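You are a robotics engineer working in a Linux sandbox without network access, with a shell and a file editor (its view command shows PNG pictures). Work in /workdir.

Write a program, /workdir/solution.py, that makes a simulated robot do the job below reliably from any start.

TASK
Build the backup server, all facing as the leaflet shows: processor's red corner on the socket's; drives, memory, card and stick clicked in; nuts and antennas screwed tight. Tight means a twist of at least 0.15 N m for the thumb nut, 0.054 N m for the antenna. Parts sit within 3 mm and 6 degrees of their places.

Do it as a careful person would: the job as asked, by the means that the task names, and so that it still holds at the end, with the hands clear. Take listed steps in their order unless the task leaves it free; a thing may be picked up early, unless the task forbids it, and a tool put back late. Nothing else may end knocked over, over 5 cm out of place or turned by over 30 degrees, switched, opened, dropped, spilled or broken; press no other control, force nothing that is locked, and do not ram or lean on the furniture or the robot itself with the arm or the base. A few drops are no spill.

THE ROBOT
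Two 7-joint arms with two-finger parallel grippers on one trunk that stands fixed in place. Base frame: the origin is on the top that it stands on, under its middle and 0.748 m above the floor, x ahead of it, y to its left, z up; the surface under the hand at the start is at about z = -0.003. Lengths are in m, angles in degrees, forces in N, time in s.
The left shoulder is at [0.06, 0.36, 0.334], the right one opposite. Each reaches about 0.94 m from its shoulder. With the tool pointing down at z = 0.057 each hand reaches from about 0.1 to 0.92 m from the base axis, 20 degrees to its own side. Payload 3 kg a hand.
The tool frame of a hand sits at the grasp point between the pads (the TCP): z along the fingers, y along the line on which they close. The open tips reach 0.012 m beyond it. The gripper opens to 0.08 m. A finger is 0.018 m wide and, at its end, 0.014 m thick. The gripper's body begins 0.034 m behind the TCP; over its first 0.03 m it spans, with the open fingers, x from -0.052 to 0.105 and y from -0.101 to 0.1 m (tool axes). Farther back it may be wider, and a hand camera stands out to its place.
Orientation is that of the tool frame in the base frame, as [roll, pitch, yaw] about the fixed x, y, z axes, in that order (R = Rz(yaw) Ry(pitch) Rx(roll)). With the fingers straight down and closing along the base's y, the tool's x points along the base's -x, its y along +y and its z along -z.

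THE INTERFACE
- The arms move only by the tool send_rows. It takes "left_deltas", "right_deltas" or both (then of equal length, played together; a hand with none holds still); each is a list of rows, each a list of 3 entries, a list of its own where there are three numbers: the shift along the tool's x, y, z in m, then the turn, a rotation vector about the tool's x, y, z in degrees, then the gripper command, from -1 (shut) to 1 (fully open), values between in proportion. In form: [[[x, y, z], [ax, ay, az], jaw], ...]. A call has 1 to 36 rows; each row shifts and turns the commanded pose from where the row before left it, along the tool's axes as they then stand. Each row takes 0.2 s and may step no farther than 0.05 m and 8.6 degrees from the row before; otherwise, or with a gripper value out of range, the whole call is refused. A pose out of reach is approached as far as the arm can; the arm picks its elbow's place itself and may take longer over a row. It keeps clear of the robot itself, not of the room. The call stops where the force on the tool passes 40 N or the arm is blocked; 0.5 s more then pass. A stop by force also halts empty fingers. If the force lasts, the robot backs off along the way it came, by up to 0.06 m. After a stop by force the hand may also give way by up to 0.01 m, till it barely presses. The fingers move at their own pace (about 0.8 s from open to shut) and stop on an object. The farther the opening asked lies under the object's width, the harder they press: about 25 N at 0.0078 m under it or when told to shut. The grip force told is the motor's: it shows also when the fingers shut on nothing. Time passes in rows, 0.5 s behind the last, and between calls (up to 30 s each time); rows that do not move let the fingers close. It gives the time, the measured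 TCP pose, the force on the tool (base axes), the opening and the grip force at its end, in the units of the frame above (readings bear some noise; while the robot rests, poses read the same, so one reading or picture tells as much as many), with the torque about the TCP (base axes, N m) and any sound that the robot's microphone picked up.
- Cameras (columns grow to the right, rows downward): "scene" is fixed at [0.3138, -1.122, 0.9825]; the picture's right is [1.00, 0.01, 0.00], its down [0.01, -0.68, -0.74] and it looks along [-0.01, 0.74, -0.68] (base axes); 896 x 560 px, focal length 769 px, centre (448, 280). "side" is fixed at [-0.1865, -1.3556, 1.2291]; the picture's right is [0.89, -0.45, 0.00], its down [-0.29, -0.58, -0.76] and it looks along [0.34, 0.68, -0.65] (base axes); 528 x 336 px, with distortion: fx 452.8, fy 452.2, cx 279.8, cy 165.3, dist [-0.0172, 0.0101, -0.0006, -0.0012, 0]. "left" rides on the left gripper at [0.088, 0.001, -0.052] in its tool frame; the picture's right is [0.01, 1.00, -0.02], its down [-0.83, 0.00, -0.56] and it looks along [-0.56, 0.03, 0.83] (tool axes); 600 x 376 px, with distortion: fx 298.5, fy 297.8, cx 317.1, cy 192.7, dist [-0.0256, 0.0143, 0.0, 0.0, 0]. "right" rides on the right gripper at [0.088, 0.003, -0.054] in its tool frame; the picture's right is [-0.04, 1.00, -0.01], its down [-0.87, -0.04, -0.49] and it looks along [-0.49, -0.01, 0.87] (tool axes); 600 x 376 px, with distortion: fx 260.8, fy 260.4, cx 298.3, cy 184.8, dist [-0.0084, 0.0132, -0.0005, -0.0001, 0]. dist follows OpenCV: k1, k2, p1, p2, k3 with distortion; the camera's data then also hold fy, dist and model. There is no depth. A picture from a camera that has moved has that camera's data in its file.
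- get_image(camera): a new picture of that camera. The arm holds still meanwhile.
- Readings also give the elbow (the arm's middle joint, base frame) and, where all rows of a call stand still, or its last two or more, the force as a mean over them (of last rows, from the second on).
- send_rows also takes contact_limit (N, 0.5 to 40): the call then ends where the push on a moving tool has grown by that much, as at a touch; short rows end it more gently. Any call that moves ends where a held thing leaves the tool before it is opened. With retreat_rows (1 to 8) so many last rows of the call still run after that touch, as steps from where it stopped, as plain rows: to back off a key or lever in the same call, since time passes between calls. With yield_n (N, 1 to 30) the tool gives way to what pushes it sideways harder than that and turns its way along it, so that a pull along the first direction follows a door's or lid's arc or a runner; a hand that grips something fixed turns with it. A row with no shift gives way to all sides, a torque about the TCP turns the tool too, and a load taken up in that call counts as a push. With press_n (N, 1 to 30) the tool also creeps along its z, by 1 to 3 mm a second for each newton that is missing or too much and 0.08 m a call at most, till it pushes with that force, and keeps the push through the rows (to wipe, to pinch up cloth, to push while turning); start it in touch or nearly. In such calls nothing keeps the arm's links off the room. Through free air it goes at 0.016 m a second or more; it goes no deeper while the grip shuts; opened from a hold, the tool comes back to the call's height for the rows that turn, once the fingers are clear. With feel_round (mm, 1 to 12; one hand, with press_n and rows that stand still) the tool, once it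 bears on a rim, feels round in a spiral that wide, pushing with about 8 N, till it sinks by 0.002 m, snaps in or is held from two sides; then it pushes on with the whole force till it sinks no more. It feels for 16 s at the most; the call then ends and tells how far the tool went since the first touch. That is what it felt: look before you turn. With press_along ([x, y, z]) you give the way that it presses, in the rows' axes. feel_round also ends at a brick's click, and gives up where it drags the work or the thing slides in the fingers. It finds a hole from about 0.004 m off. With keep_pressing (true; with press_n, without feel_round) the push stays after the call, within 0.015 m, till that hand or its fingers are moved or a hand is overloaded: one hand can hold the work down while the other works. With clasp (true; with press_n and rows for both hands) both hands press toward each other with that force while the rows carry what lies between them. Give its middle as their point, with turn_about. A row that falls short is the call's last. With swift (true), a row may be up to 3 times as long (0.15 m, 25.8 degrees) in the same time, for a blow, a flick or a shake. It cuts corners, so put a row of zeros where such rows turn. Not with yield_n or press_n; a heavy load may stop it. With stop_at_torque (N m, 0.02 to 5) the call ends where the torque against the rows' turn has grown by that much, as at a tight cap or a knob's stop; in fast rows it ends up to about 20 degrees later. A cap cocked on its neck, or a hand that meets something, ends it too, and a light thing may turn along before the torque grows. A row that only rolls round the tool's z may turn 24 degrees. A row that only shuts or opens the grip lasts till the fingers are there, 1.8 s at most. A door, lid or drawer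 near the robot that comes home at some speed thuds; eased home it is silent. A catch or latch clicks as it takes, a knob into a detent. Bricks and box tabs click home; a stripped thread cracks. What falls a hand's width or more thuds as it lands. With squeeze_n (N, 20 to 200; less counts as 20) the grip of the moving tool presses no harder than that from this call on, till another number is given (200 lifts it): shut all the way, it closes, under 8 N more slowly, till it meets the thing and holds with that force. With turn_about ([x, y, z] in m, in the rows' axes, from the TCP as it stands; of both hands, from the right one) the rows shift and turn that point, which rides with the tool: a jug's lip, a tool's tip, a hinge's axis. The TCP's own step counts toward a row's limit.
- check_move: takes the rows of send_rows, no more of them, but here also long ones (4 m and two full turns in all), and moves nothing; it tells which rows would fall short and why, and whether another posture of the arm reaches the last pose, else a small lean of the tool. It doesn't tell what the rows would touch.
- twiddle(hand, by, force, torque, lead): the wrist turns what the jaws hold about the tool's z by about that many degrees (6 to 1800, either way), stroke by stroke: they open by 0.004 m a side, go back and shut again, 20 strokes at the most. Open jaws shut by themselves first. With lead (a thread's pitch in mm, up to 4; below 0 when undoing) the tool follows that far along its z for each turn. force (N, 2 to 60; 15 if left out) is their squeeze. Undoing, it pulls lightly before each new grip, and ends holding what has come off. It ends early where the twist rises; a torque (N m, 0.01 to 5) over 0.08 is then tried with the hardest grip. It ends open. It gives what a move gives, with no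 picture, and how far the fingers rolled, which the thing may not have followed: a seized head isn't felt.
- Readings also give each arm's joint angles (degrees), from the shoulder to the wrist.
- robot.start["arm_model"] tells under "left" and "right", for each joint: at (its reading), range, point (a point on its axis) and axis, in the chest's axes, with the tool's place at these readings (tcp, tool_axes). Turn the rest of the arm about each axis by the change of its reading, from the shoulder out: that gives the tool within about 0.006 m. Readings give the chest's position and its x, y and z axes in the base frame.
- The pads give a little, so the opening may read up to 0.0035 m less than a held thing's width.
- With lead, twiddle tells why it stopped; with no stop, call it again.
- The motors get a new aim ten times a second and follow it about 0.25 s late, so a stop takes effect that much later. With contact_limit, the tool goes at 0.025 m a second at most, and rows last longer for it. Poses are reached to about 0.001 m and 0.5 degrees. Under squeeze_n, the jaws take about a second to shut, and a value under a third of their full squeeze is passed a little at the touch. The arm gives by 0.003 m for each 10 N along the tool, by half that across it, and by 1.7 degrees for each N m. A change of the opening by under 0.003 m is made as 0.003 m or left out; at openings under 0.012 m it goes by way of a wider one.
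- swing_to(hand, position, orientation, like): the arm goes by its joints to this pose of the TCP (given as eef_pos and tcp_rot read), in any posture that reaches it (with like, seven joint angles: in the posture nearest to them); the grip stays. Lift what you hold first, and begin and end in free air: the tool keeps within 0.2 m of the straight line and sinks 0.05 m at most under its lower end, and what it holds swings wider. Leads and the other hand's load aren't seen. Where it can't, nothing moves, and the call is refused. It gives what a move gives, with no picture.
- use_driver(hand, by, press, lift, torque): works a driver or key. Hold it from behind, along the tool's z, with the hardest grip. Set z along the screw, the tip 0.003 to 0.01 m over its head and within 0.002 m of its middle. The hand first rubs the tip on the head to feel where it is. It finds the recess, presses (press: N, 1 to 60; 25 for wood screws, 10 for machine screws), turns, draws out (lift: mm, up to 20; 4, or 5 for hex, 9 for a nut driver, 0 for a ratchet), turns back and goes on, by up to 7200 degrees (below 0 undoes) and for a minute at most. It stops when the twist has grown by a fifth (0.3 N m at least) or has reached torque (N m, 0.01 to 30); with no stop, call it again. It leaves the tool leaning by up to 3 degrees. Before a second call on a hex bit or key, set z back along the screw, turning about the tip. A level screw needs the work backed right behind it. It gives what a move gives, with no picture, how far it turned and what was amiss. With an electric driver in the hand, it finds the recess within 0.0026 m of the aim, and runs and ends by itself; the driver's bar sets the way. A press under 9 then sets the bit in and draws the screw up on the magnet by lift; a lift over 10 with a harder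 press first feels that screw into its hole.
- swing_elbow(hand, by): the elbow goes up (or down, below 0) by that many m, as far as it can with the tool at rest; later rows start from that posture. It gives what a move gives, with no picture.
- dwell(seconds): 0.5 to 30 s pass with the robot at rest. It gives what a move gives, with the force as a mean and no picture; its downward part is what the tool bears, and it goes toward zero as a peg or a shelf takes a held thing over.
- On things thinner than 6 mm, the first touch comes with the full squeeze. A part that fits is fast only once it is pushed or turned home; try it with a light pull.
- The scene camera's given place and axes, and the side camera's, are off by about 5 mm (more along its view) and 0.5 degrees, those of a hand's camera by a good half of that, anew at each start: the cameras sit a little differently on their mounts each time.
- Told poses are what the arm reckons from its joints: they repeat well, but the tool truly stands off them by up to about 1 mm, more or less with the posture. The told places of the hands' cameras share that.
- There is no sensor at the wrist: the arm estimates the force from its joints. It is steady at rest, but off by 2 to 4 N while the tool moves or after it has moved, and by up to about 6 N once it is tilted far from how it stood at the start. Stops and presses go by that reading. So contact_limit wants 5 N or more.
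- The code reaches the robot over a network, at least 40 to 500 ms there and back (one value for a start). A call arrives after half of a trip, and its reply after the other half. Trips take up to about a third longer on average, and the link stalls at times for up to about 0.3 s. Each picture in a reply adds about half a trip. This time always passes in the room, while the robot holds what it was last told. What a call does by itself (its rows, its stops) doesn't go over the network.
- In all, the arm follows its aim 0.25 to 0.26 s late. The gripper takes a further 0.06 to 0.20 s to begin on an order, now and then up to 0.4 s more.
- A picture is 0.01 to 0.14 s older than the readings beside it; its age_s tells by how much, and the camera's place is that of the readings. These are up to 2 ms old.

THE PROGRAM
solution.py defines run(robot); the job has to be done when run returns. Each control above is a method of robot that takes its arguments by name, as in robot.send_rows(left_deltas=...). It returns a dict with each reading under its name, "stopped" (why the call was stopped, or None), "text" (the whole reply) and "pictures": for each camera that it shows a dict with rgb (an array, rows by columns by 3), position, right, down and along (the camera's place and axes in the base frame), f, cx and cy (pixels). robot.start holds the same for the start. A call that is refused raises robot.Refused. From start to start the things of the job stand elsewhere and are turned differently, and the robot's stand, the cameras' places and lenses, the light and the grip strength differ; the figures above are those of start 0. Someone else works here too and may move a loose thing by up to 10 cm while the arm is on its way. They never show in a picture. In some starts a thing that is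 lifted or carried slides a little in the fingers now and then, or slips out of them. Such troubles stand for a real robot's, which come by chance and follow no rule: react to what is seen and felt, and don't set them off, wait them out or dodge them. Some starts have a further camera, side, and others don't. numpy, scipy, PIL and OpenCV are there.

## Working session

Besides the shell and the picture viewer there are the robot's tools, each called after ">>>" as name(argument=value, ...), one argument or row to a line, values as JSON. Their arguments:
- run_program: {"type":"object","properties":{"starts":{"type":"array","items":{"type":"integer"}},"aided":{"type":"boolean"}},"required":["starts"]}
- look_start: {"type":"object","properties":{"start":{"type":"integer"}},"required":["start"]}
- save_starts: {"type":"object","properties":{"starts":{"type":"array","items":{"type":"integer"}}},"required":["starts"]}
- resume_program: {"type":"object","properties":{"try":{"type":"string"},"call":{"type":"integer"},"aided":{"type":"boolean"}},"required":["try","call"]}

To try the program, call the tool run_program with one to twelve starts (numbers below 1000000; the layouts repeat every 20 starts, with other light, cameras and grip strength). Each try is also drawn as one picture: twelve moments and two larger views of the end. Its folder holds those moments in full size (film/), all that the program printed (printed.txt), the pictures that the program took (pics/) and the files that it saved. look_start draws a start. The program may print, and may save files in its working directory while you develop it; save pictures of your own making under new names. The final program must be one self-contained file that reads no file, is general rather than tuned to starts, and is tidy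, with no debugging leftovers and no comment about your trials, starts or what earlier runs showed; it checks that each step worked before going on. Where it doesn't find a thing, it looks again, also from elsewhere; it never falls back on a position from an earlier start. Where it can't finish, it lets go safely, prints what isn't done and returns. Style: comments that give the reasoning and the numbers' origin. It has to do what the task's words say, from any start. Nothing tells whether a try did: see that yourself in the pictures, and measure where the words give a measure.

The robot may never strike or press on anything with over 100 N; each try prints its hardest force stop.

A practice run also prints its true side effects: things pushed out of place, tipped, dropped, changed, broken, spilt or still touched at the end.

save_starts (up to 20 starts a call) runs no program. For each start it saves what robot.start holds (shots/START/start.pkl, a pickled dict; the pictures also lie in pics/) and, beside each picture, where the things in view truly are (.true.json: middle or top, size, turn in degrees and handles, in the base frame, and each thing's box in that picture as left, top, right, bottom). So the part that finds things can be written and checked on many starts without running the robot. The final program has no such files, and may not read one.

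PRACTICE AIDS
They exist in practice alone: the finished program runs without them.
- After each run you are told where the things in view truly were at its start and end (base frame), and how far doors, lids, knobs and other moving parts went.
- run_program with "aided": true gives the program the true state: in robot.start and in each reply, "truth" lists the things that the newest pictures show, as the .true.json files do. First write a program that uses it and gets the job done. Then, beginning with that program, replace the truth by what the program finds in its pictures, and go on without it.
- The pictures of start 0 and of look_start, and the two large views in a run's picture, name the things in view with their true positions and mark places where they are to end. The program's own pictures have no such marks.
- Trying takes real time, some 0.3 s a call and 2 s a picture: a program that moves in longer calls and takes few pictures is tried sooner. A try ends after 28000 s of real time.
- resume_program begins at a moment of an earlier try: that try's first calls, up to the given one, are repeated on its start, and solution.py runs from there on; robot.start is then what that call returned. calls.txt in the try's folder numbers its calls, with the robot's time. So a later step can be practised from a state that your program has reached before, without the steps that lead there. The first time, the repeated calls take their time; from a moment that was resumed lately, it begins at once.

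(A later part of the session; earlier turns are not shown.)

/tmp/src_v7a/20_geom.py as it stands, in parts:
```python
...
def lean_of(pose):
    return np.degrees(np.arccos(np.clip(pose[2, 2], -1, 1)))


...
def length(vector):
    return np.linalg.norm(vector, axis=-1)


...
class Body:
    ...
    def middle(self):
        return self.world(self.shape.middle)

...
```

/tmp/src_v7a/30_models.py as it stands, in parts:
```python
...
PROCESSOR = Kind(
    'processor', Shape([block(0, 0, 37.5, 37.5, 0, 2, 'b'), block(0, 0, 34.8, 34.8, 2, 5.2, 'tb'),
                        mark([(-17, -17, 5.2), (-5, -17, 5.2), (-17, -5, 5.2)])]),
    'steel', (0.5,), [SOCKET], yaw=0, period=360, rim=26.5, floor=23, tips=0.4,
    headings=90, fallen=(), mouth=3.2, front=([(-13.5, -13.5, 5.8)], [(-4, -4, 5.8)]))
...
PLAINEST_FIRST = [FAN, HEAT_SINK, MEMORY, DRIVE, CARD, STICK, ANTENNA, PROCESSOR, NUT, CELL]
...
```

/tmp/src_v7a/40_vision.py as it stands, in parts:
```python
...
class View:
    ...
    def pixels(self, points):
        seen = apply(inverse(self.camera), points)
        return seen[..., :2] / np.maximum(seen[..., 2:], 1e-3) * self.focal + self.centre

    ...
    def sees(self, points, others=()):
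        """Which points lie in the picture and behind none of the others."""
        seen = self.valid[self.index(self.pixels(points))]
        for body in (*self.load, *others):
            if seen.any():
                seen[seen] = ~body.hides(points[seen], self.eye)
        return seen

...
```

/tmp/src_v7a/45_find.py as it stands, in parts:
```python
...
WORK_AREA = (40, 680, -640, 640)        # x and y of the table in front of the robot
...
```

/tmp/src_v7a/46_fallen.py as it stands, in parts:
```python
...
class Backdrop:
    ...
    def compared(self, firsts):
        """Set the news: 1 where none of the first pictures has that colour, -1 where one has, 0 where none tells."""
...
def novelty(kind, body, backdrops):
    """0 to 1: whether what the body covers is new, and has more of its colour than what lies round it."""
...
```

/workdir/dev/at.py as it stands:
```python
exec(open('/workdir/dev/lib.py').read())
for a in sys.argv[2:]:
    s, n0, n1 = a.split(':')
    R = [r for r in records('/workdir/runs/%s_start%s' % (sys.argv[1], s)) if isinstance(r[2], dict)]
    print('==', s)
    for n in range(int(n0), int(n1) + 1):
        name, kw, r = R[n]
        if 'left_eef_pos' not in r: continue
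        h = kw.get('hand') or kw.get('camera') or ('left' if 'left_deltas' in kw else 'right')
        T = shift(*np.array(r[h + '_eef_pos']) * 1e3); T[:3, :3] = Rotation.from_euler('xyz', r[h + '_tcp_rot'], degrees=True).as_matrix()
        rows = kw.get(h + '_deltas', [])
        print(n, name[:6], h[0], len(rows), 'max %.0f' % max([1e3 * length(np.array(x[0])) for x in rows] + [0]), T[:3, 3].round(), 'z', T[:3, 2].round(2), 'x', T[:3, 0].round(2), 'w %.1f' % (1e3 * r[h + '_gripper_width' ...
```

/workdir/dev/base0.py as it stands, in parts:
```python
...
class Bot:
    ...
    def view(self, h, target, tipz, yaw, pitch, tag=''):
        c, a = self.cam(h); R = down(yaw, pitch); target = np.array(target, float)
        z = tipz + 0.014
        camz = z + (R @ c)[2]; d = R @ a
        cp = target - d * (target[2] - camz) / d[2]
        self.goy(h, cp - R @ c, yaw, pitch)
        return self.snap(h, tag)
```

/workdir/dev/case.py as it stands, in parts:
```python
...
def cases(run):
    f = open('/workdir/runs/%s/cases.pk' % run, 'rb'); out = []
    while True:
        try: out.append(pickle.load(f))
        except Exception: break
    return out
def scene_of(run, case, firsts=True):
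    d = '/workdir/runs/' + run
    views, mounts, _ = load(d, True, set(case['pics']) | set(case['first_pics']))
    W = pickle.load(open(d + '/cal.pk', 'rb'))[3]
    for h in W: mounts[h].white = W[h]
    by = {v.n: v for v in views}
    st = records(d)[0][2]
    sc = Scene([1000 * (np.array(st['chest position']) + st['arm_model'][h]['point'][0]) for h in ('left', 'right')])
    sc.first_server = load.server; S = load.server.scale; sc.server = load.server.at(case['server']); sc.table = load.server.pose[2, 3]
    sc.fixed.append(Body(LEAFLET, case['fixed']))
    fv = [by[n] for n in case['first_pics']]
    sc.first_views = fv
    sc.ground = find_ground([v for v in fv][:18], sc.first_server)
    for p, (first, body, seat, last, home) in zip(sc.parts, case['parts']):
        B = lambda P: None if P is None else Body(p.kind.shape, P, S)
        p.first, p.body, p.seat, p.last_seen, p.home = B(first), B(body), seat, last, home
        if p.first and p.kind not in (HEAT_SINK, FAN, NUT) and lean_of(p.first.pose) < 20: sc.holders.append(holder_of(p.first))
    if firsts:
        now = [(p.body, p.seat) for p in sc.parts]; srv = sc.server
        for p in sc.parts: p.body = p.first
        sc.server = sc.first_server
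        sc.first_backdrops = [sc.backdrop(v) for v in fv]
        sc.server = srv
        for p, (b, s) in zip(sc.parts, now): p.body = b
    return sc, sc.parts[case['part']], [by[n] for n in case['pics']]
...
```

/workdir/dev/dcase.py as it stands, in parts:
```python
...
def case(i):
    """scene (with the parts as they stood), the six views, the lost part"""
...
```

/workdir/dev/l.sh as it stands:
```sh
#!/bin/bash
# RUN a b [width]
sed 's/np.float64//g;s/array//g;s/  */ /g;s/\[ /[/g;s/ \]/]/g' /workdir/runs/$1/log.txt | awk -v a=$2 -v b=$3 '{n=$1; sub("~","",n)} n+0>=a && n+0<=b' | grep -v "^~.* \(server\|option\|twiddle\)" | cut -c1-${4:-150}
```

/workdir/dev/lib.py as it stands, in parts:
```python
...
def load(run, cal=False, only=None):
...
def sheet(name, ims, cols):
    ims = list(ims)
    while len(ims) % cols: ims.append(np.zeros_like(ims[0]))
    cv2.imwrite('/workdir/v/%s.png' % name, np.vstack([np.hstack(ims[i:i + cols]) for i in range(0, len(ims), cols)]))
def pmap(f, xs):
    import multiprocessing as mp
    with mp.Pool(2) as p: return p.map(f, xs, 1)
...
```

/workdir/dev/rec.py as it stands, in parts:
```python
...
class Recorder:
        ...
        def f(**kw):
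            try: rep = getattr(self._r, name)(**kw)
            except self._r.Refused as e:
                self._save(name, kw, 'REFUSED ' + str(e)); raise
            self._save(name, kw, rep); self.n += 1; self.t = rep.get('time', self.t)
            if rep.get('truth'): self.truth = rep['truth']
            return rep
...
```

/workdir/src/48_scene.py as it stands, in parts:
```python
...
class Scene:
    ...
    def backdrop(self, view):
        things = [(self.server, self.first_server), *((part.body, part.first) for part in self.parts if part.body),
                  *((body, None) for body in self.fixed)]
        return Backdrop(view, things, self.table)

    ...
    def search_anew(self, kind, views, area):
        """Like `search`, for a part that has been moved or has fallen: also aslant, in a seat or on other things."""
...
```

```bash
cd /workdir && cat src/40_vision.py
```

```text
# ---------------------------------------------------------------------------------------------
# Pictures, and fitting shapes to the edges in them
# ---------------------------------------------------------------------------------------------

# Hues drift by some 20 degrees, so a colour is only a direction among the logarithms of R, G and B.
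COLOURS = {'red': (1, -0.8, -0.2), 'teal': (-1, 0.7, 0.3), 'green': (-0.7, 1, -0.3), 'yellow': (0.3, 0.7, -1),
           'steel': (-1.1, -0.7, 2), 'warm': (1.2, 0.8, -2), 'black': (-0.3, -0.3, 0)}


def ramp(value, zero, one):
    return np.clip((value - zero) / (one - zero), 0, 1)


class Mount:
    """Where a camera sits on its hand: as told, and the error of that once it is measured."""

    def __init__(self):
        self.readings, self.told, self.error = [], np.eye(4), np.eye(4)
        self.white = np.full(3, 130.0)

    def note(self, reading):
        """The tool's angles are told to 0.1 degrees only, so the mean of many readings is kept."""
        if len(self.readings) < 12:
            self.readings.append(reading)
            self.told = shift(*np.median(self.readings, axis=0)[:3, 3])
            self.told[:3, :3] = Rotation.from_matrix(np.array(self.readings)[:, :3, :3]).mean().as_matrix()

    @property
    def pose(self):
        return self.told @ self.error


def fingers(tool, width):
    return [Body(FINGER, tool @ turn(z=angle) @ shift(y=width / 2)) for angle in (0, 180)]


def sample(image, pixels, how=cv2.INTER_CUBIC):
    pixels = np.float32(pixels)
    return cv2.remap(image, pixels[..., 0], pixels[..., 1], how, borderMode=cv2.BORDER_REPLICATE)


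class View:
    """A hand camera's picture, freed of distortion; what the fingers cover is not valid."""

    def __init__(self, picture, mount, tool, width):
        self.mount = mount
        self.focal = np.array([picture['f'], picture.get('fy', picture['f'])])
        self.centre = np.array([picture['cx'], picture['cy']]) - 0.5    # told from the pixel's corner
        lens = np.array([[self.focal[0], 0, self.centre[0]], [0, self.focal[1], self.centre[1]], [0, 0, 1]])
        size = picture['rgb'].shape[1::-1]
        u, v = cv2.initUndistortRectifyMap(lens, np.float64(picture.get('dist', np.zeros(5))), None, lens, size,
                                           cv2.CV_32FC1)
        plain = sample(np.float32(picture['rgb']), np.dstack([u, v]), cv2.INTER_LANCZOS4)
        self.rgb = cv2.GaussianBlur(plain.clip(0, 255), (0, 0), 0.6)
        self.valid = np.pad(((u > 3) & (v > 3) & (u < size[0] - 4) & (v < size[1] - 4))[3:-3, 3:-3], 3)
        self.told = shift(*1000 * np.asarray(picture['position']))
        self.told[:3, :3] = Rotation.from_matrix(np.c_[picture['right'], picture['down'], picture['along']]).as_matrix()
        self.slack = np.eye(4)          # what the arm's reckoning is off by in this one posture
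        self.load = []                  # what the hand carries hides a part of the picture, too
        mount.note(inverse(tool) @ self.told)
        covered = np.zeros(self.valid.shape, np.uint8)
        for finger in fingers(self.tool, width):
            for corners in finger.world(FINGER.corners).reshape(-1, 8, 3):
                cv2.fillConvexPoly(covered, cv2.convexHull(np.int32(self.pixels(corners).clip(-5e3, 5e3))), 1)
        self.valid &= cv2.dilate(covered, np.ones((11, 11), np.uint8)) == 0

    @property
    def camera(self):
        return self.told @ self.mount.error @ self.slack

    @property
    def eye(self):
        return self.camera[:3, 3]

    @property
    def tool(self):
        return self.told @ inverse(self.mount.told)

    def pixels(self, points):
        seen = apply(inverse(self.camera), points)
        return seen[..., :2] / np.maximum(seen[..., 2:], 1e-3) * self.focal + self.centre

    def index(self, pixels):
        whole = np.clip(np.round(pixels), 0, np.array(self.valid.shape[::-1]) - 1).astype(int)
        return whole[..., 1], whole[..., 0]

    def tint(self, pixels, colour):
        """How much of that colour the picture has at the pixels: 0 for white."""
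        rgb = sample(self.rgb, pixels, cv2.INTER_LINEAR) + 8        # keeps the grain out of the dark
        return np.maximum(np.log(rgb / np.float32(self.mount.white + 8)) @ np.float32(COLOURS[colour]), -1)

    def sees(self, points, others=()):
        """Which points lie in the picture and behind none of the others."""
        seen = self.valid[self.index(self.pixels(points))]
        for body in (*self.load, *others):
            if seen.any():
                seen[seen] = ~body.hides(points[seen], self.eye)
        return seen

    def outline(self, body, others=()):
        """The numbers of the body's edge points that show here."""
        shape = body.shape
        towards = unit(body.local(self.eye) - shape.points)
        one, other = (towards * shape.one).sum(1), (towards * shape.other).sum(1)
        shown = np.flatnonzero(np.where(shape.crease, np.maximum(one, other) > 0.1, (one > 0) != (other > 0)))
        lifted = body.world(shape.points[shown] + 0.5 * (shape.one[shown] + shape.other[shown]))
        return shown[self.sees(lifted, [body, *others])]


class Edges:
    """What one picture shows across a body's outline, up to `reach` pixels to either side.

    For each point and each offset, `place` is the offset of the picture's edge next to it and
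    `trust` (0 to 1) says how distinct that edge is.
    """

    def __init__(self, view, body, shown, reach):
        shape = body.shape
        points = body.world(shape.points[shown])
        pixels = view.pixels(points)
        along = view.pixels(body.world(shape.points[shown] + shape.along[shown])) - pixels
        self.share = np.minimum(length(along) * shape.share[shown] / 3, 1)      # 3 pixels make one measure
        along = unit(along)
        across = along[:, ::-1] * [-1, 1]
        offsets = np.arange(-2 * reach - 2, 2 * reach + 3) / 2
        strip = pixels[:, None] + offsets[:, None] * across[:, None]
        colour = sum(sample(view.rgb, strip + step * along[:, None]) for step in (-1.2, 0, 1.2)) / 3
        slope = length(colour[:, 2:] - colour[:, :-2])
        before, here, after = slope[:, :-2], slope[:, 1:-1], slope[:, 2:]
        offsets = offsets[2:-2]
        place = offsets + 0.25 * np.clip((before - after) / (before - 2 * here + after - 1e-6), -1, 1)
        strength = here / (3 + 0.06 * colour[:, 2:-2].mean(2))                  # against grain and shading
        trust = (here >= before) * (here > after) * strength ** 2 / (strength ** 2 + 1)
        trust *= view.valid[view.index(strip[:, 2:-2])]
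        nearness = np.float32(1 / (1 + (offsets[:, None] - offsets) ** 2))
        nearest = (trust[:, None, :] * nearness).argmax(2)
        self.place, self.trust = np.take_along_axis(place, nearest, 1), np.take_along_axis(trust, nearest, 1)
        # Pixels across the edge for each mm, degree or unit of scale of the body or the camera.
        seen = apply(inverse(view.camera), points)
        pull = np.c_[across * view.focal, -(across * view.focal * seen[:, :2]).sum(1) / seen[:, 2]] / seen[:, 2:]
        self.by_camera = -np.c_[pull, np.radians(np.cross(seen, pull))]
        pull, lever = pull @ view.camera[:3, :3].T, points - body.pose[:3, 3]
        self.by_body = np.c_[pull, np.radians(np.cross(lever, pull)), (pull * lever).sum(1)]


def edges_of(body, views, others, reach):
    shown = [view.outline(body, others) for view in views]
    return [Edges(view, body, numbers, reach) for view, numbers in zip(views, shown) if len(numbers)]


def best_step(edges, ways, reach, tries):
    """The sum of the `ways` (rows of 7, one standard deviation each) that lays the outline on edges.

    Like edges lie side by side (fins, slots), so the robust fit starts from many random sums.
    """
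    place, trust, share, moves = (np.concatenate([getattr(e, name) for e in edges])
                                  for name in ('place', 'trust', 'share', 'by_body'))
    moves = moves @ ways.T
    count, free = moves.shape
    squares = (moves[:, :, None] * moves[:, None, :]).reshape(count, -1)
    steps = np.random.default_rng(0).normal(size=(tries, free)) * np.linspace(0, 1.2, tries)[:, None] ** 0.3
    for width in (3, 2, 2, 1.5, 1.5, 1, 1, 1):
        offsets = steps @ moves.T
        at = np.arange(count), np.clip(np.round(2 * (offsets + reach)), 0, 4 * reach).astype(int)
        weight = share * trust[at] / (1 + ((place[at] - offsets) / width) ** 2) ** 2
        stiffness = (weight @ squares).reshape(-1, free, free) + np.eye(free)
        steps = np.linalg.solve(stiffness, ((weight * place[at]) @ moves)[..., None])[..., 0]
    chosen = (weight.sum(1) - 0.5 * (steps ** 2).sum(1)).argmax()
    return steps[chosen] @ ways, weight[chosen].sum() / (share.sum() + 5)      # a few points prove little


def leeway(place=0.0, height=0.0, lean=0.0, yaw=0.0, scale=0.0):
    return np.diag([place, place, height, lean, lean, yaw, scale])


def leeway_about(frame, body, spread):
    """The ways in which a body may be off by so many mm along and degrees about the frame's axes."""
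    lever, axes = body.pose[:3, 3] - frame[:3, 3], frame[:3, :3].T
    shifts = [np.r_[axis, 0, 0, 0, 0] for axis in axes]
    turns = [np.r_[np.cross(np.radians(axis), lever), axis, 0] for axis in axes]
    return np.array(shifts + turns) * np.array(spread)[:, None]


def best(fits):
    return max(fits, key=lambda pair: pair[1], default=(None, 0.0))


def fit(body, views, ways, others=(), tries=60):
    """The body moved onto the pictures' edges, and the share of its outline that they bear out."""
    rough = edges_of(body, views, others, 1)
    if not rough:
        return body, 0.0
    doubt = np.percentile(length(np.vstack([e.by_body for e in rough]) @ ways.T), 90)
    score = 0.0
    for reach, count in ((int(min(3 + 2.5 * doubt, 20)), tries), (3, 1), (3, 1)):
        edges = edges_of(body, views, others, reach)
        if not edges:
            return body, 0.0
        step, score = best_step(edges, ways, reach, count)
        body = Body(body.shape, nudged(body.pose, step, body.pose[:3, 3]), body.scale * (1 + step[6]))
    return body, score


def calibrate(server, views, ways):
    """Fit the server's pose and scale together with the errors of the cameras' mounts.

    The mounts are told some 3 mm and 0.3 degrees off, far more than a slot's play. Each picture is
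    first laid on the server by itself; the joint fit then hands that slack over to the mounts.
    """
    mounts = list(dict.fromkeys(view.mount for view in views))
    scores = []
    for view in views:
        alone, score = fit(server, [view], ways, tries=200)
        view.slack = view.slack @ inverse(view.camera) @ server.pose @ inverse(alone.pose) @ view.camera
        scores.append(score)
    used = [view for view, score in zip(views, scores) if score > 0.65 * np.median(scores)]
    first = 7 + 6 * len(mounts)
    for loose in (8, 4, 2, 1, 1, 1, 1, 1):
        errors = [mount.error for mount in mounts] + [view.slack for view in used]
        state = np.concatenate([np.zeros(7)] + [np.r_[error[:3, 3], rotvec(error)] for error in errors])
        spread = np.r_[10, 10, 10, 1e-3, 1e-3, 5, 0.05, np.tile(np.repeat([3, 0.5], 3), len(mounts)),
                       np.tile(np.repeat([0.25, 0.05], 3), len(used)) * loose]
        stiffness, load = np.diag(spread ** -2), -state / spread ** 2
        for number, view in enumerate(used):
            for edges in edges_of(server, [view], (), 2):
                off = edges.place[:, 4]
                weight = edges.share * edges.trust[:, 4] / (1 + off ** 2) ** 2
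                moves = np.c_[edges.by_body, edges.by_camera, edges.by_camera]
                at = np.r_[:7, 7 + 6 * mounts.index(view.mount) + np.r_[:6], first + 6 * number + np.r_[:6]]
                stiffness[np.ix_(at, at)] += moves.T @ (moves * weight[:, None])
                load[at] += moves.T @ (weight * off)
        step = np.linalg.solve(stiffness, load)
        server = Body(SERVER, nudged(server.pose, step, server.pose[:3, 3]), server.scale * (1 + step[6]))
        changes = [shift(*change[:3]) @ turn(*change[3:]) for change in step[7:].reshape(-1, 6)]
        for mount, change in zip(mounts, changes):
            mount.error = mount.error @ change
        for view, change in zip(used, changes[len(mounts):]):
            view.slack = view.slack @ change
    for view in views:
        view.slack = np.eye(4)
    return server
```

```bash
cd /workdir && cat >> dev/case.py <<'E'
def truth_of(sc, part, views):
    out = []
    for v in views:
        for t in v.truth or []:
            c = np.array(t['centre']) * 1e3 if 'centre' in t else None
            if t['name'] == part.kind.name and all(length(p.body.middle - c) > 8 for p in sc.parts if p.kind is part.kind and p.body) and all(length(c - o[0]) > 5 for o in out): out.append((c, t['tilt'], t['yaw']))
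    return out
E
cat > /tmp/b.py <<'E'
exec(open('/workdir/dev/case.py').read())
import collections
tot = collections.Counter()
for d in sorted(glob.glob('/workdir/runs/03[78]_*')):
    run = d.split('/')[-1]
    if not os.path.exists(d + '/cases.pk'): continue
    kinds = [k for k in PLAINEST_FIRST for _ in k.places]
    C = cases(run)
    print(run, ' '.join('%d%s%s' % (c['n'], kinds[c['part']].name.split()[-1][:3], 'W' if c['area'] == WORK_AREA else 'n' if c['area'][1] - c['area'][0] < 400 else '') for c in C))
E
python3 /tmp/b.py; bash dev/l.sh 038_start142 905 960 170;  bash dev/l.sh 038_start144 700 740 170; bash dev/l.sh 038_start145 440 480 170; bash dev/l.sh 038_start151 1280 1320 170
```

```text
037_start140 141pro 175pro 258pro
038_start142 136pro 236mod 306mod 346mod 442mod 524car 561car 592cel 604celn 619celn 634celn 678car 703nut 802sin 820cel 834celn 849celn 864celn 946cel 1006cel 1065cel 1080celn 1095celn 1110celn 1167celW 1182celn 1200celn 1215celn 1285cel 1342sin 1378sin 1744fan
038_start143 145pro 201pro 216pron 358mod 567car 728sin 878fan 893fann 908fann 923fann 953fan 968fann 1062nut 1164nut 1224nut 1295ant 1310antn 1325antn 1341antn 1375ant 1390antn 1405antn 1420antn 1482ant 1565sti 1611dri 1717dri
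038_start144 147pro 162pron 177pron 192pron 280mod 442mod 454modn 552car 619dri 742cel 1044cel 1059celn 1075celn 1091celn 1166cel 1181celn 1196celn 1212celn 1237cel 1252celn 1267celn 1282celn 1349cel 1364celn 1379celn 1395celn 1464sin 1479sinn 1494sinn 1509sinn 1860fan 1930nut
038_start145 137pro 251mod 363car 475cel 503cel 549cel 578nut 596nut 639cel 654celn 673celn 692celn 717cel 735celn 750celn 769celn 798cel 816celn 835celn 854celn 881cel 906cel 921celn 940celn 958celn 988cel 1003celn 1018celn 1037celn 1066cel 1081celn 1096celn 1115celn 1144cel 1172cel 1187celn 1202celn 1216celn 1304cel 1319celn 1334celn 1353celn 1383cel 1398celn 1413celn 1428celn 1504sin 1532sin 1558fan 1573fann 1647fan
038_start147 144pro 159pron 164pron 179pron 271mod 527mod 750mod 848dri 969cel 996cel 1040cel 1055celn 1070celn 1089celn 1213fan 1300fan 1315fann 1334fann 1347fann 1375fan 1379fann 1397fann 1416fann 1491nut 1535nut 1683ant
038_start151 141pro 156pron 166pron 186pron 243proW 261pron 276pron 293pron 314pro 329pron 346pron 357pron 393pro 399pron 419pron 429pron 486proW 495pron 515pron 526pron 576mod 1069mod 1176car 1309nut 1337nut 1352nutn 1367nutn 1383nutn 1509fan 1537fan 1626fan 1698pro 1713pron 1732pron 1747pron
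038_start155 176mod 251mod 312mod 382mod 408mod 423modn 438modn 544car 556carn 571carn 586carn 633dri 648drin 663drin 675drin 732driW 738drin 863dri 912car 1006dri 1021drin 1033drin 1123dri 1138drin 1220dri 1400cel 1504sin 1602nut 1709nut 1747nut 1829ant 1844antn
038_start158 139pro 241mod 327mod 357nut 454car 481car 580cel 655sin 721fan 753nut 831nut 846nutn 861nutn 880nutn 922nut 1007nut 1115ant 1130antn 1145antn 1152antn 1221ant 1236antn 1251antn 1326sti 1341stin 1356stin 1467dri 1628dri
905 server 1 [-2.2 3.3 0. -0. -0. 0.8] [(0.17), (0.27)]
923 SERVER AGAIN [246.4 62.7 -2. 0. 0. 1.1] [(0.5), (0.71)]
923 TROUBLE the server is not where it was
924 == coin cell [381. 64. 258.] 1700s
926 STOP None thud [290. 24. 212.]
927 DROP coin cell [290. 24. 212.]
927 TROUBLE the held thing left the tool (test)
928 == coin cell None 1708s
946 found coin cell 0.55 (([-1. , 0.55]), ([239.2, -53.8, -0.1, -26.8, 112.3, -112.3]), '[-193.9 -16.1 -295.6] y62 t3')
950 pick (61, (8.6)) right w 20 lean 0 [-0. -10.8 2.1 -69.3 -69.3 -69.3]
956 located 2 [-0.2 -0.1 -0.1 -0. -0.3 0.] 0.4 0.27 90 [-195.2 -16. -294.5] y62 t3 
959 pre 0.34 [-195.2 -16. -294.5] y62 t3
960 TROUBLE the fingers do not get round it
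~701 untwist 50 [152. -72. -96. 131. -70. 85. -142.] [56. 0. -4. 134. -2. 60. -187.]
701 option (71, (15.0)) right w 3 lean 15 along 0
~709 located 2 [0. -0.7 0.2 0. 0. -3.] 0.48 0.27 0 [0.2 0.9 -0.6] y0 t0 
~712 pre 0.52 [0.2 0.9 -0.6] y0 t0
~714 width 2.1 3.0 40.1 [-0.1 -0.5 1.9]
717 DROP coin cell [235. 270. 138.]
717 TROUBLE the held thing left the tool (test)
720 == coin cell None 1244s
~444 located 2 [0.7 -0.4 0.1 0. 0. 1.9] 0.48 0.27 0 [-0.1 0.9 -0.1] y-4 t0 
~447 pre 0.44 [-0.1 0.9 -0.1] y-4 t0
~449 width 2.1 3.0 31.9 [0.1 -0.2 0.7]
452 STOP None thud [317. 122. 178.]
453 DROP coin cell [317. 122. 178.]
453 TROUBLE the held thing left the tool (test)
454 == coin cell None 789s
475 found coin cell 0.61 (([-1. , 0.61]), ([343.8, -54.7, 25.9, 0. , 0. , 87.5]), '[145.8 45.3 -35.2] y-3 t82')
475 forced drag
476 to table ((92, (0.0)), 9, 13, ([1.6, 1.9, 17.2, 165.9, 21.6, -15.4]))
~1282 located 2 [0.9 0.7 0.3 -0. 0. -1.4] 0.56 0.27 0 [-0.7 -0.2 -0.3] y1 t0 
~1285 pre 0.68 [-0.7 -0.2 -0.3] y1 t0
~1287 width 2.0 3.0 32.1 [-0.4 0.8 -0.5]
1289 STOP None thud [157. 161. 158.]
1290 DROP coin cell [157. 161. 158.]
1290 TROUBLE the held thing left the tool (test)
1291 == coin cell None 2453s
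1309 server 4 [-0.2 -1.4 0.8 0. 0. 0.3] [(0.5), (0.5)]
1309 found coin cell 0.55 (([-1. , 0.55]), ([235. , -37.6, 36.3, -89.3, 44.9, 139.7]), '[25.6 -147.4 142.9] y81 t0')
1313 to table ((63, (0.7)), 12, 18, ([-5.8, 0.2, 9.2, -14.6, 131.2, -35.2]))
1319 located 2 [0. 0. 0. 0. 0. 0.] 0.34 0.4 65 [25.6 -147.4 142.9] y81 t0 
1319 MOVED coin cell [25.6 -147.4 142.9] y81 t0
```

```bash
cd /workdir && python3 - <<'E'
import re
s = open('dev/case.py').read()
s = s.replace("    for p, (first, body, seat, last, home) in zip", "    if len(case['parts']) < len(sc.parts): sc.parts = [p for p in sc.parts if p.kind is not PROCESSOR]\n    for p, (first, body, seat, last, home) in zip")
s += '''
def case_at(run, n): return [c for c in cases(run) if c['n'] == n][0]
def news_img(b):
    im = np.dstack([(b.news * 127 + 128).clip(0, 255)] * 3).astype(np.uint8); im[~b.known] = (90, 0, 0)
    return cv2.resize(im, None, fx=2, fy=2, interpolation=cv2.INTER_NEAREST)
def crop_at(im, v, p, size=50, sc=3):
    return cv2.resize(cv2.getRectSubPix(im, (size, size), tuple(np.clip(v.pixels(p), 0, [599, 375]))), None, fx=sc, fy=sc, interpolation=cv2.INTER_CUBIC)[::-1, ::-1]
'''
open('dev/case.py', 'w').write(s)
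E
cat > /tmp/c.py <<'E'
exec(open('/workdir/dev/case.py').read())
def one(a):
    s, n = a.split(':'); run = '038_start' + s; c = case_at(run, int(n)); sc, part, views = scene_of(run, c)
    t = time.time(); found = sorted(sc.search_anew(part.kind, views, c['area']), key=lambda p: -p[1]); T = truth_of(sc, part, views)
    B = [sc.backdrop(v).compared(sc.first_backdrops) for v in views]
    txt = '%s %s %.0fs truth %s\n' % (a, part.kind.name, time.time() - t, [(x[0].round(), x[1]) for x in T])
    for b, m in found[:4]: txt += '   %.2f %s %s lean %d nov %.2f\n' % (m, np.array(b.note), b.middle.round(), lean_of(b.pose), novelty(part.kind, b, B))
    print(txt, end='', flush=True)
    ims = []
    for p in [found[0][0].middle, T[0][0] if T else found[1][0].middle]:
        vs = sorted(B, key=lambda b: length(b.view.eye - p) + 1e3 * (not b.view.sees(p[None])[0]))[:2]
        for b in vs: ims += [crop_at((255 * (b.view.rgb[:, :, ::-1] / 255) ** .6).astype(np.uint8), b.view, p), crop_at(news_img(b), b.view, p)]
    return ims
sheet('a', sum(pmap(one, sys.argv[1:]), []), 8)
E
python3 /tmp/c.py 142:946 144:742 145:475 151:1309 155:251 147:1683
```

```text
144:742 coin cell 11s truth [(array([242., 273.,  15.]), 138)]
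   0.50 [-1.   0.5] [373.  72.  41.] lean 0 nov 1.00
   0.38 [0.33 0.5 ] [234. 271.   9.] lean 0 nov 0.27
   0.36 [-1.    0.36] [351.  34.  50.] lean 0 nov 1.00
   0.33 [-1.    0.37] [397.  59.  36.] lean 0 nov 0.89
142:946 coin cell 14s truth [(array([283., 289.,  16.]), 3)]
   0.55 [-1.    0.55] [244. -62.  -0.] lean 89 nov 1.00
   0.54 [-1.    0.54] [236.  85.  63.] lean 0 nov 1.00
   0.44 [0.22 0.51] [233. -51.  -0.] lean 90 nov 1.00
   0.44 [0.22 0.51] [233. -51.  -0.] lean 90 nov 1.00
145:475 coin cell 13s truth [(array([305.,  93.,   0.]), 82)]
   0.61 [-1.    0.61] [344. -55.  35.] lean 0 nov 1.00
   0.45 [-1.    0.45] [386. -34.  45.] lean 83 nov 1.00
   0.44 [-1.    0.44] [432. -43.  26.] lean 32 nov 1.00
   0.43 [-2.    0.57] [351.  36.  17.] lean 1 nov 0.00
151:1309 coin cell 13s truth [(array([158., 160.,  12.]), 0)]
   0.55 [-1.    0.55] [227. -33.  39.] lean 70 nov 1.00
   0.45 [0.64 0.6 ] [158. 160.  12.] lean 0 nov 0.21
   0.40 [0.3  0.53] [154. 160.   5.] lean 0 nov 0.12
   0.36 [-1.   0.6] [283. -20.  56.] lean 89 nov 0.60
155:251 memory module 23s truth [(array([399., -51.,  31.]), 1), (array([403., -22.,  34.]), 6)]
   0.58 [-1.    0.64] [335. -33.   8.] lean 0 nov 0.91
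   0.57 [-1.    0.64] [335. -28.   8.] lean 0 nov 0.89
   0.56 [-1.    0.56] [403. -22.  33.] lean 0 nov 1.00
   0.39 [-1.    0.39] [196.  25.  44.] lean 26 nov 1.00
147:1683 antenna 24s truth [(array([356., -13.,  78.]), 26)]
   0.33 [-1.    0.57] [313. 119.  35.] lean 90 nov 0.58
   0.33 [-1.    0.53] [310. 105.  35.] lean 89 nov 0.62
   0.29 [-1.    0.46] [ 255. -251.   51.] lean 89 nov 0.62
   0.28 [-1.    0.53] [ 239. -247.   20.] lean 89 nov 0.52
```

View /workdir/v/a.png

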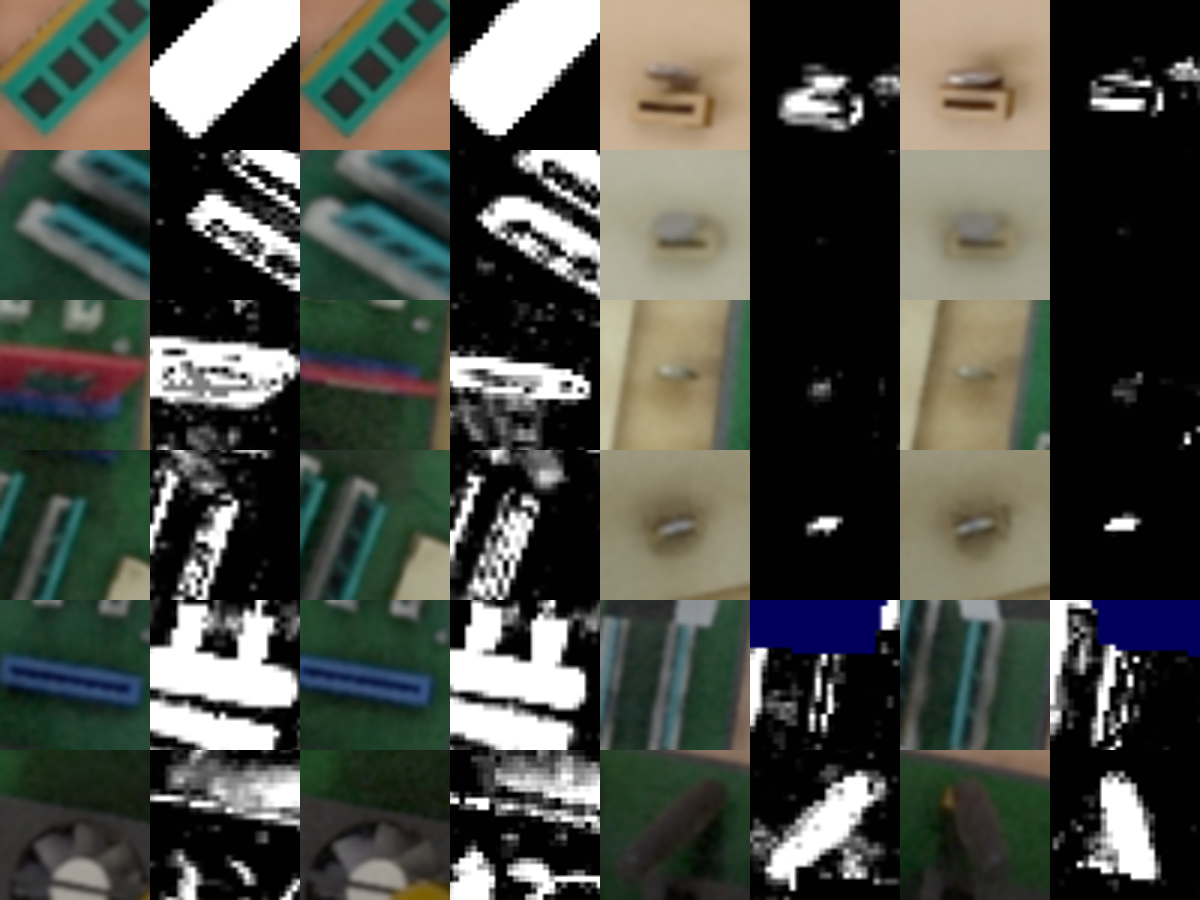

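```bash
cd /workdir && bash dev/l.sh 038_start155 180 252 150 | cut -c1-150; grep "^~\?2[0-5][0-9] .*server" runs/038_start155/log.txt | sed 's/np.float64//g;s/  */ /g'| cut -c1-120
cat > dev/bench.py <<'E'
exec(open('/workdir/dev/case.py').read())
def one(a):
    run, n = a
    try:
        c = case_at(run, n); sc, part, views = scene_of(run, c, False)
        if KINDS and part.kind.name.split()[-1][:3] not in KINDS: return None
        if any(p.body is None and p is not part for p in sc.parts) or len(c['parts']) < 16: return None
        sc, part, views = scene_of(run, c); T = truth_of(sc, part, views)
        if 'prepare' in globals(): prepare(sc, part, views)
        found = sc.search_anew(part if BYPART else part.kind, views, c['area'])
        return dict(run=run[-3:], n=n, kind=part.kind.name.split()[-1][:3], area=c['area'], truth=T, last=part.last_seen, found=[(b.pose, b.middle, m, b.note) for b, m in found])
    except Exception: import traceback; traceback.print_exc()
import inspect as _i
BYPART = list(_i.signature(Scene.search_anew).parameters)[1] == 'part'
KINDS = sys.argv[2:]
A = [(d.split('/')[-1], c['n']) for d in sorted(glob.glob('/workdir/runs/038_*')) for c in cases(d.split('/')[-1]) if c['area'] != WORK_AREA]
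skip = lambda r, n: r[-3:] == '145' and 700 < n < 1500 or r[-3:] == '144' and 1100 < n < 1400 or r[-3:] == '151' and 200 < n < 550
pickle.dump([r for r in pmap(one, [a for a in A if not skip(*a)]) if r], open('/workdir/v/bench_%s.pk' % sys.argv[1], 'wb'))
E
cat > dev/benchv.py <<'E'
import pickle, sys, numpy as np
L = np.linalg.norm
def table(name):
    out = {}
    for r in pickle.load(open('/workdir/v/bench_%s.pk' % name, 'rb')):
        a = r['area']; T = [t for t in r['truth'] if a[0] < t[0][0] < a[1] and a[2] < t[0][1] < a[3]]
        d = lambda f: min([L(f[1] - t[0]) for t in r['truth']] + [999])
        tr = max([f[2] for f in r['found'] if d(f) < 6] + [0]); ne = max([f[2] for f in r['found'] if 6 <= d(f) < 30] + [0]); fa = max([f[2] for f in r['found'] if d(f) >= 30] + [0])
        out[r['run'], r['n']] = (r['kind'] + 'n' * int(a[1] - a[0] < 400), bool(T), tr, ne, fa, min([L((t[0] - r['last'])[:2]) for t in T] + [999]) if r['last'] is not None else -1)
    return out
Ts = [table(n) for n in sys.argv[1:]]
keys = [k for k in Ts[-1] if all(k in T for T in Ts)]
bad = lambda t: t[2] < max(t[3], t[4] + .08, .4) if t[1] else t[4] > .35
for k in sorted(keys, key=lambda k: (Ts[0][k][0], k)):
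    if any(bad(T[k]) for T in Ts): print('%s:%d %s %s' % (*k, Ts[0][k][0], '%d' % Ts[0][k][5] if Ts[0][k][1] else 'NEG'), ' | '.join('%d %d %d' % tuple(100 * x for x in T[k][2:5]) for T in Ts))
for T in Ts:
    P = [T[k] for k in keys if T[k][1]]
    print(len(P), 'right', sum(t[2] > max(t[3], t[4], .32) for t in P), 'place right', sum(max(t[2:4]) > t[4] for t in P), 'mean true %.3f false %.3f' % (np.mean([t[2] for t in P]), np.mean([T[k][4] for k in keys])), 'dist', np.percentile([t[5] for t in P], [50, 75, 90, 97]).round())
E
time python3 dev/bench.py a > /tmp/bench.txt 2>&1; tail -5 /tmp/bench.txt
```

```text
186 located 2 [0.8 0.6 2.5 -0. 0. -0.9] 0.69 0.4 4 [-0.5 -0.1 -1.] y0 t4 
~189 pre 0.79 [-0.5 -0.1 -1.] y0 t4
~191 width 66.0 66.5 29.8 [-1.3 -0.7 0.9]
~194 held 0.83 0.82 [-0.7 -1.2 -1.4 -1.7 2.1 0.9] [0.2 -0.7 -0.7] y0 t3
~196 held 0.79 0.82 [-0.7 -1. -1.8 -1.6 2. 0.9] [-0.8 -0.5 -1.5] y0 t3
~200 entered 2 [-0.1 -0.2 1.8] [0.2 0.7 0.1]
~210 pushed 10 ((3.1), 18) ((3.0), 20) ((0.4), 18) [-3.5 -3.2] [0.1 -0.1 0.4 0.1 0. 0.2] snap
213 == memory module [323. 296. 18.] 323s
~221 located 2 [-0.5 0.1 -0.6 0. 0. -0.] 0.73 0.27 0 [-0.1 -0.3 -0.3] y0 t0 
~224 pre 0.79 [-0.1 -0.3 -0.3] y0 t0
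~226 width 66.2 66.5 30.2 [-0.5 0.2 2.3]
230 DROP memory module [379. -20. 65.]
230 TROUBLE the held thing left the tool (test)
233 == memory module None 355s
251 server 4 [6.5 1.8 0. 0. 0. 1.6] [(0.21), (0.24)]
251 found memory module 0.58 (([-1. , 0.63]), ([331.3, -27.5, -7.9, 0. , 0. , 84.3]), '[-16.6 -69.7 23.3] y-89 t1')
251 option (94, (2.4)) right w 66 lean 15 along 0
251 server 4 [6.5 1.8 0. 0. 0. 1.6] [(0.21), (0.24)]
Still running in the background as job /tmp/bash_jobs.1000/a0a9bb366b7e (pid 12814).
```

```bash
cd /workdir && bash dev/l.sh 038_start142 110 205 170; echo;  bash dev/l.sh 038_start147 120 250 170; echo; bash dev/l.sh 038_start144 1435 1580 150
```

```text
~111 pre 0.7 [-1. 0.2 -0.4] y1 t0
~113 width 34.9 36.0 32.6 [-0.6 0.8 0.6]
116 STOP None thud [312. 163. 168.]
117 DROP processor [312. 163. 168.]
117 TROUBLE the held thing left the tool (test)
118 == processor None 174s
136 found processor 0.63 (([-1. , 0.63]), ([324.6, 186.6, 5.2, 18.1, -2.3, 1.4]), '[-0.5 0.3 0.3] y0 t25')
137 to table ((7, (7.2)), 36, 5, ([0. , 0. , 12.3, 127.3, 127.3, -0.]))
143 located 2 [-0.3 0. 0.7 6.2 2.4 -0.9] 0.72 0.4 24 [-0.3 0.6 -0.4] y0 t25 [0.78, -0.35, -0.54, -0.51]
~146 pre 0.62 [-0.3 0.6 -0.4] y0 t25
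~148 width 34.9 36.0 33.0 [-1.2 -0.7 1.9]
151 open place [460. 520. 1.]
156 TROUBLE no hand gets it to its seat
159 == processor [460. 520. 1.] 257s
~167 located 2 [0.3 0.5 -0.6 -0.1 0. 0.] 0.74 0.27 0 [0.3 -0.1 0.5] y0 t0 [0.8, -0.57, -0.53, -0.5]
~170 pre 0.79 [0.3 -0.1 0.5] y0 t0
~172 width 34.9 36.0 33.3 [-1.2 0.8 0.5]
~180 entered 1 [0.3 -0.1 -3.9]
~182 pushed 3 ((-0.6), 1) ((-0.8), 5) ((-0.8), 9) [-2.1 2.1] [0.1 0.2 -0.8 0. -0. 0.1] 
191 seated [0.1 0.3 1.3] 0.6 0.75 true [-0.9 -0.4 0.1] y1 t0
191 == memory module [284. 374. 22.] 301s
~193 untwist 50 [-1. -32. 82. 160. 56. 40. -68.] [53. -24. 19. 161. 12. 42. -37.]
~205 located 2 [-0.7 0.2 -0.1 0. 0. -0.1] 0.73 0.27 0 [0.8 -0.1 -0.4] y0 t0 

121 STOP None thud [287. 97. 162.]
122 DROP processor [287. 97. 162.]
122 TROUBLE the held thing left the tool (test)
123 == processor None 203s
144 closer 0.53 [286. 97. 19.]
159 closer 0.11 [89. 248. 118.]
162 no viewpoint
162 no viewpoint
162 no viewpoint
164 no viewpoint
164 closer 0.06 [331. 239. -3.]
179 found processor 0.56 SEAT (([-2. , 0.74]), ([286.2, 96.7, 18.4, -0.1, 0.2, -98.5]), '[-0.2 -0.2 -0.1] y1 t0')
~181 untwist 50 [-45. -10. 77. 166. 28. 22. -195.] [46. -30. -25. 164. -16. 48. -163.]
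~189 located 2 [-0.4 0.2 0.6 0. 0. -0.] 0.74 0.4 0 [0.1 -0. -0.6] y1 t0 [0.4, -0.23, -0.48, -0.44]
~192 pre 0.74 [0.1 -0. -0.6] y1 t0
~194 width 37.9 39.0 28.3 [0.3 -0.2 1.6]
196 STOP stopped in row 6 (left hand): the held thing left the tool; the commanded pose is now the measured one None [285. 96. 152.]
196 TROUBLE stopped in row 6 (left hand): the held thing left the tool; the commanded pose i
~205 seated [-0.2 0.2 0.7] 0.2 0.71 true [-0.1 -1.2 0.7] y1 t0
205 == processor [286. 97. 21.] 354s
~207 untwist 190 [-7. -45. 61. 160. 48. 57. -4.] [48. -38. 2. 150. 1. 68. 30.]
~216 width 37.9 39.0 28.1 [-0.2 -0.5 1.5]
~217 pushed 1 ((0.7), 9) [-1.3 0.1] [-0. -0.4 0.7 0. 0.1 -0.] 
226 seated [-0.3 0.5 1.4] 0.3 0.75 true [-0.6 -0.1 0.5] y0 t0
226 == memory module [283. 381. 19.] 384s
~238 located 2 [-0.1 0.5 0. 0. 0. -0.2] 0.73 0.27 0 [0.1 -0.5 -0.1] y0 t0 
~241 pre 0.75 [0.1 -0.5 -0.1] y0 t0
~243 width 70.9 71.0 27.9 [-2.1 -0.7 -0.5]
246 STOP None thud [378. 83. 92.]
247 DROP memory module [378. 83. 92.]
247 TROUBLE the held thing left the tool (test)
250 == memory module None 436s

~1437 pre 0.82 [-0.1 -0.5 -0.3] y0 t0
~1439 width 44.7 44.5 39.8 [0.6 -0.8 0.5]
1441 STOP None thud [354. 341. 175.]
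1442 DROP heat sink [354. 342. 175.]
1442 TROUBLE the held thing left the tool (test)
1443 == heat sink None 2360s
1464 server 4 [-0.7 -0.1 0.2 0. 0. 0.2] [(0.41), (0.4)]
1464 closer 0.46 [353. 360. 20.]
1473 no viewpoint
1479 closer 0.23 [547. 306. 56.]
1494 closer 0.17 [583. 600. 96.]
1509 found heat sink 0.48 (([0.32, 0.64]), ([352.5, 360.1, 7.2, 0. , 0. , 93.]), '[-0.2 -0.5 -0.2] y0 t0')
~1520 located 2 [0. -0.1 0.1 0. 0. 0.1] 0.8 0.27 0 [-0.2 -0.4 -0.3] y0 t0 
~1523 pre 0.82 [-0.2 -0.4 -0.3] y0 t0
~1525 width 44.7 44.5 40.5 [0.6 -1.3 1.5]
~1528 held 0.81 0.8 [0.2 0.1 -0.5 -0.4 0. -0.2] [-0.1 0.1 0.1] y0 t0
~1530 held 0.82 0.82 [-0.1 0. -0.3 -0.2 0.1 -0.] [-0.5 -0. -0.4] y0 t0
~1532 entered 1 [0.3 -0.5 -4.4]
1536 pushed 3 ((4.1), 0) ((4.4), 4) ((4.3), 5) [-1.5 -2.4] [0.6 0.4 4.3 0.2 -0.1 0.4] 
1545 seated [-0.3 -1.4 1.3] 6.7 0.82 true [-1.3 -0.4 1.4] y0 t7
1545 TROUBLE it is not home
1548 == heat sink [331. 98. 40.] 2586s
1559 located 2 [-0.8 0.2 1.2 -0. 6.7 0.2] 0.63 0.4 7 [-0.5 -0.1 -1.1] y0 t7 
~1562 pre 0.46 [-0.5 -0.1 -1.1] y0 t7
~1564 width 44.4 44.5 40.1 [-0.2 -1.1 0.8]
1567 held 0.49 0.73 [0.6 -0.2 -0.3 -0.2 -6.7 -0.1] [-0.8 -0.6 -1.1] y-1 t7
~1569 held 0.74 0.74 [-1. -0.4 -1.2 -0.3 0.5 -0.2] [-0.6 -0.6 -0.2] y-1 t0
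~1571 entered 1 [0.3 0.2 -4.3]
1575 pushed 3 ((3.6), 0) ((3.5), 3) ((3.5), 7) [-1.3 -0.1] [-0.5 -0.4 3.5 -0. -0.2 -0.2] 
```

```bash
cd /workdir && python3 dev/at.py 038 142:497:499 155:876:878 155:924:926 155:1654:1656 158:725:727 | sed 's/  */ /g' | cut -c1-150; bash dev/l.sh 038_start143 120 300 130 | grep -v "^~"
```

```text
== 142
497 send_r r 1 max 0 [ 235. -402. 47.] z [ 0.03 0.77 -0.64] x [0.02 0.64 0.77] w 4.2 [-0. -0. 4.] [-49 10 8 170 50 49 2] 
498 send_r r 28 max 2 [ 235. -402. 71.] z [ 0.02 0.76 -0.65] x [0.02 0.65 0.76] w 4.2 [ 0. -0. 3.] [-48 3 7 172 47 53 6] 
499 send_r r 36 max 26 [325. -0. 196.] z [ 0.02 -0.52 -0.86] x [-0.55 -0.72 0.42] w 4.2 [-0. -1. -3.] [-53 -24 110 127 4 70 -5] 
== 155
876 send_r l 1 max 0 [ 266. -321. 104.] z [-0.29 0.01 -0.96] x [-0.95 0.05 0.29] w 79.9 [-1. -1. -0.] [ 46 54 32 79 -12 60 72] 
877 send_r l 6 max 9 [ 240. -319. 60.] z [-0.29 0.01 -0.96] x [-0.96 0.06 0.29] w 79.9 [ 0. -0. 1.] [ 48 56 31 82 -13 54 73] 
878 send_r l 1 max 4 [ 240. -319. 61.] z [-0.29 0.01 -0.96] x [-0.96 0.06 0.29] w 79.9 [ 1. -0. 0.] [ 48 56 31 82 -13 54 73] 
== 155
924 send_r l 1 max 0 [ 261. -321. 98.] z [-0.29 0. -0.96] x [-0.95 0.06 0.29] w 79.9 [-1. -0. 1.] [50 52 27 80 -6 58 69] 
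925 send_r l 6 max 9 [ 239. -320. 63.] z [-0.29 0.01 -0.96] x [-0.95 0.06 0.29] w 79.9 [-1. 1. -0.] [52 54 27 82 -7 54 70] 
926 send_r l 2 max 6 [ 239. -320. 64.] z [-0.29 0. -0.96] x [-0.95 0.06 0.29] w 79.9 [-1. 1. 0.] [52 54 27 82 -7 54 70] 
== 155
1655 send_r l 1 max 0 [260. 690. 340.] z [ 0. -0. -1.] x [-0.5 -0.87 0. ] w 34.1 [-1. 1. -0.] [-58 -29 -1 146 0 63 2] 
1656 send_r l 36 max 8 [446. 498. 274.] z [-0. 0. -1.] x [-0.99 0.16 0. ] w 34.1 [-0. 1. -1.] [-29 -20 9 149 4 51 -32] 
== 158
726 send_r l 1 max 0 [260. 690. 340.] z [-0. -0. -1.] x [-0.5 -0.86 0. ] w 0.0 [ 1. -3. 1.] [-58 -29 -1 146 0 63 2] 
727 send_r l 36 max 9 [468. 461. 262.] z [ 0. 0.01 -1. ] x [-0.99 0.13 -0. ] w 0.0 [-0. -0. 0.] [-27 -17 14 148 5 49 -25] 
122 STOP None thud [280. 140. 168.]
123 DROP processor [280. 140. 168.]
123 TROUBLE the held thing left the tool (test)
124 == processor None 206s
145 found processor 0.87 (([-1. , 0.87]), ([296.5, 131.1, -4.6, -161.3, 80. , -0.]), '[0.3 -0.4 -1.1] y-90 t180')
146 pick (8, (8.0)) left w 36 lean 0 [0. -0. -7.3 -0. -0. -90.]
154 located 2 [0.1 0.1 -0.3 -0. -0. -0.3] 0.75 0.27 180 [0.3 -0.5 -0.9] y-91 t180 [0.0, 0.0, 0.0, 0.0]
158 TROUBLE the fingers do not get round it
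161 == processor [296. 131. -7.] 271s
162 pick (30, (8.3)) left w 36 lean 0 [-0. 15. -7.3 -0. -0. -90.]
170 located 2 [-0.2 -0.2 0.1 0. 0. -0.] 0.78 0.27 180 [0.4 -0.3 -1.] y-91 t180 [0.0, 0.0, 0.0, 0.0]
179 meeting 36 [0. 0. 13.1 -179.8 0. 7.9] [394.1 -8.1 334.1 62.1 -83.8 81.2]
180 STOP stopped in row 5 (left hand): the held thing left the tool; the commanded pose is now the measured one None [285. 122. 12
180 TROUBLE stopped in row 5 (left hand): the held thing left the tool; the commanded pose i
183 == processor None 308s
201 closer 0.53 [324. 125. -7.]
216 found processor 0.63 (([-1. , 0.64]), ([323.4, 123.9, -5.2, -73.5, 164.3, 0.]), '[-1.2 0.2 -1.7] y180 t0')
219 pick (17, (7.4)) left w 36 lean 0 [0. -0. -7.3 0. 0. 90.]
225 located 2 [-0.6 0.3 0.4 0. 0. -0.3] 0.74 0.27 180 [-0.6 -0. -2.1] y179 t0 [0.0, 0.0, 0.0, 0.0]
228 pre 0.63 [-0.6 -0. -2.1] y179 t0
229 STOP stopped in row 4 (left hand): the force on the tool passed its limit at 40 N (the readings are from after the None [324. 
235 meeting 36 [0. 0. 13.1 0. 175. 0.] [380. -10.2 329.5 79.9 54.3 -50.8]
242 offered 2 [-0.4 -0.5 -1.7 7.2 -1.7 0.1] 0.43 [1. 0.8 -0.9] y-175 t88
246 TROUBLE it is the other way round
247 == processor [379. -12. 330.] 428s
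249 untwist 50 [120. -84. -97. 161. -30. -13. -176.] [119. -86. -93. 162. -15. -13. -188.]
252 meeting 36 [0. 0. 13.1 -179.8 0. 7.9] [380. -10.2 329.5 62.1 -83.8 81.1]
259 offered 2 [-1.2 -0.8 -1.5 1.7 0. -1.1] 0.42 [1. 1. -0.3] y-1 t88
263 TROUBLE it is the other way round
264 open place [440. 520. -7.]
269 == processor [439. 520. -8.] 477s
270 pick (11, (6.7)) left w 36 lean 0 [0. -0. -7.3 0. 0. 90.]
```

```bash
cd /workdir && cat > dev/near.py <<'E'
exec(open('/workdir/dev/case.py').read())
ims = []
for a in sys.argv[2:]:
    s, n0, n1, name = a.split(':')
    views = load('/workdir/runs/%s_start%s' % (sys.argv[1], s), True, set(range(int(n0), int(n1) + 1)))[0]
    row = []
    for v in views:
        for t in v.truth or []:
            if name in t['name'] and 'centre' in t:
                c = np.array(t['centre']) * 1e3; size = int(1.5 * max(t['size']) * 1e3 * 290 / length(c - v.eye))
                im = cv2.resize(crop_at((255 * (v.rgb[:, :, ::-1] / 255) ** .6).astype(np.uint8), v, c, size, 1), (220, 220), interpolation=cv2.INTER_CUBIC)
                cv2.putText(im, '%s:%d t%d' % (s, v.n, t['tilt']), (2, 12), 0, .45, (255, 255, 255)); row.append((length(c - v.eye), im))
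    ims += [r[1] for r in sorted(row, key=lambda r: r[0])[:2]]
sheet('a', ims, 6)
E
python3 dev/near.py 038 147:1213:1230:fan 158:722:790:fan 143:850:860:fan 143:146:158:proc 143:219:228:proc 143:236:243:proc
```

```text
(no output)
```

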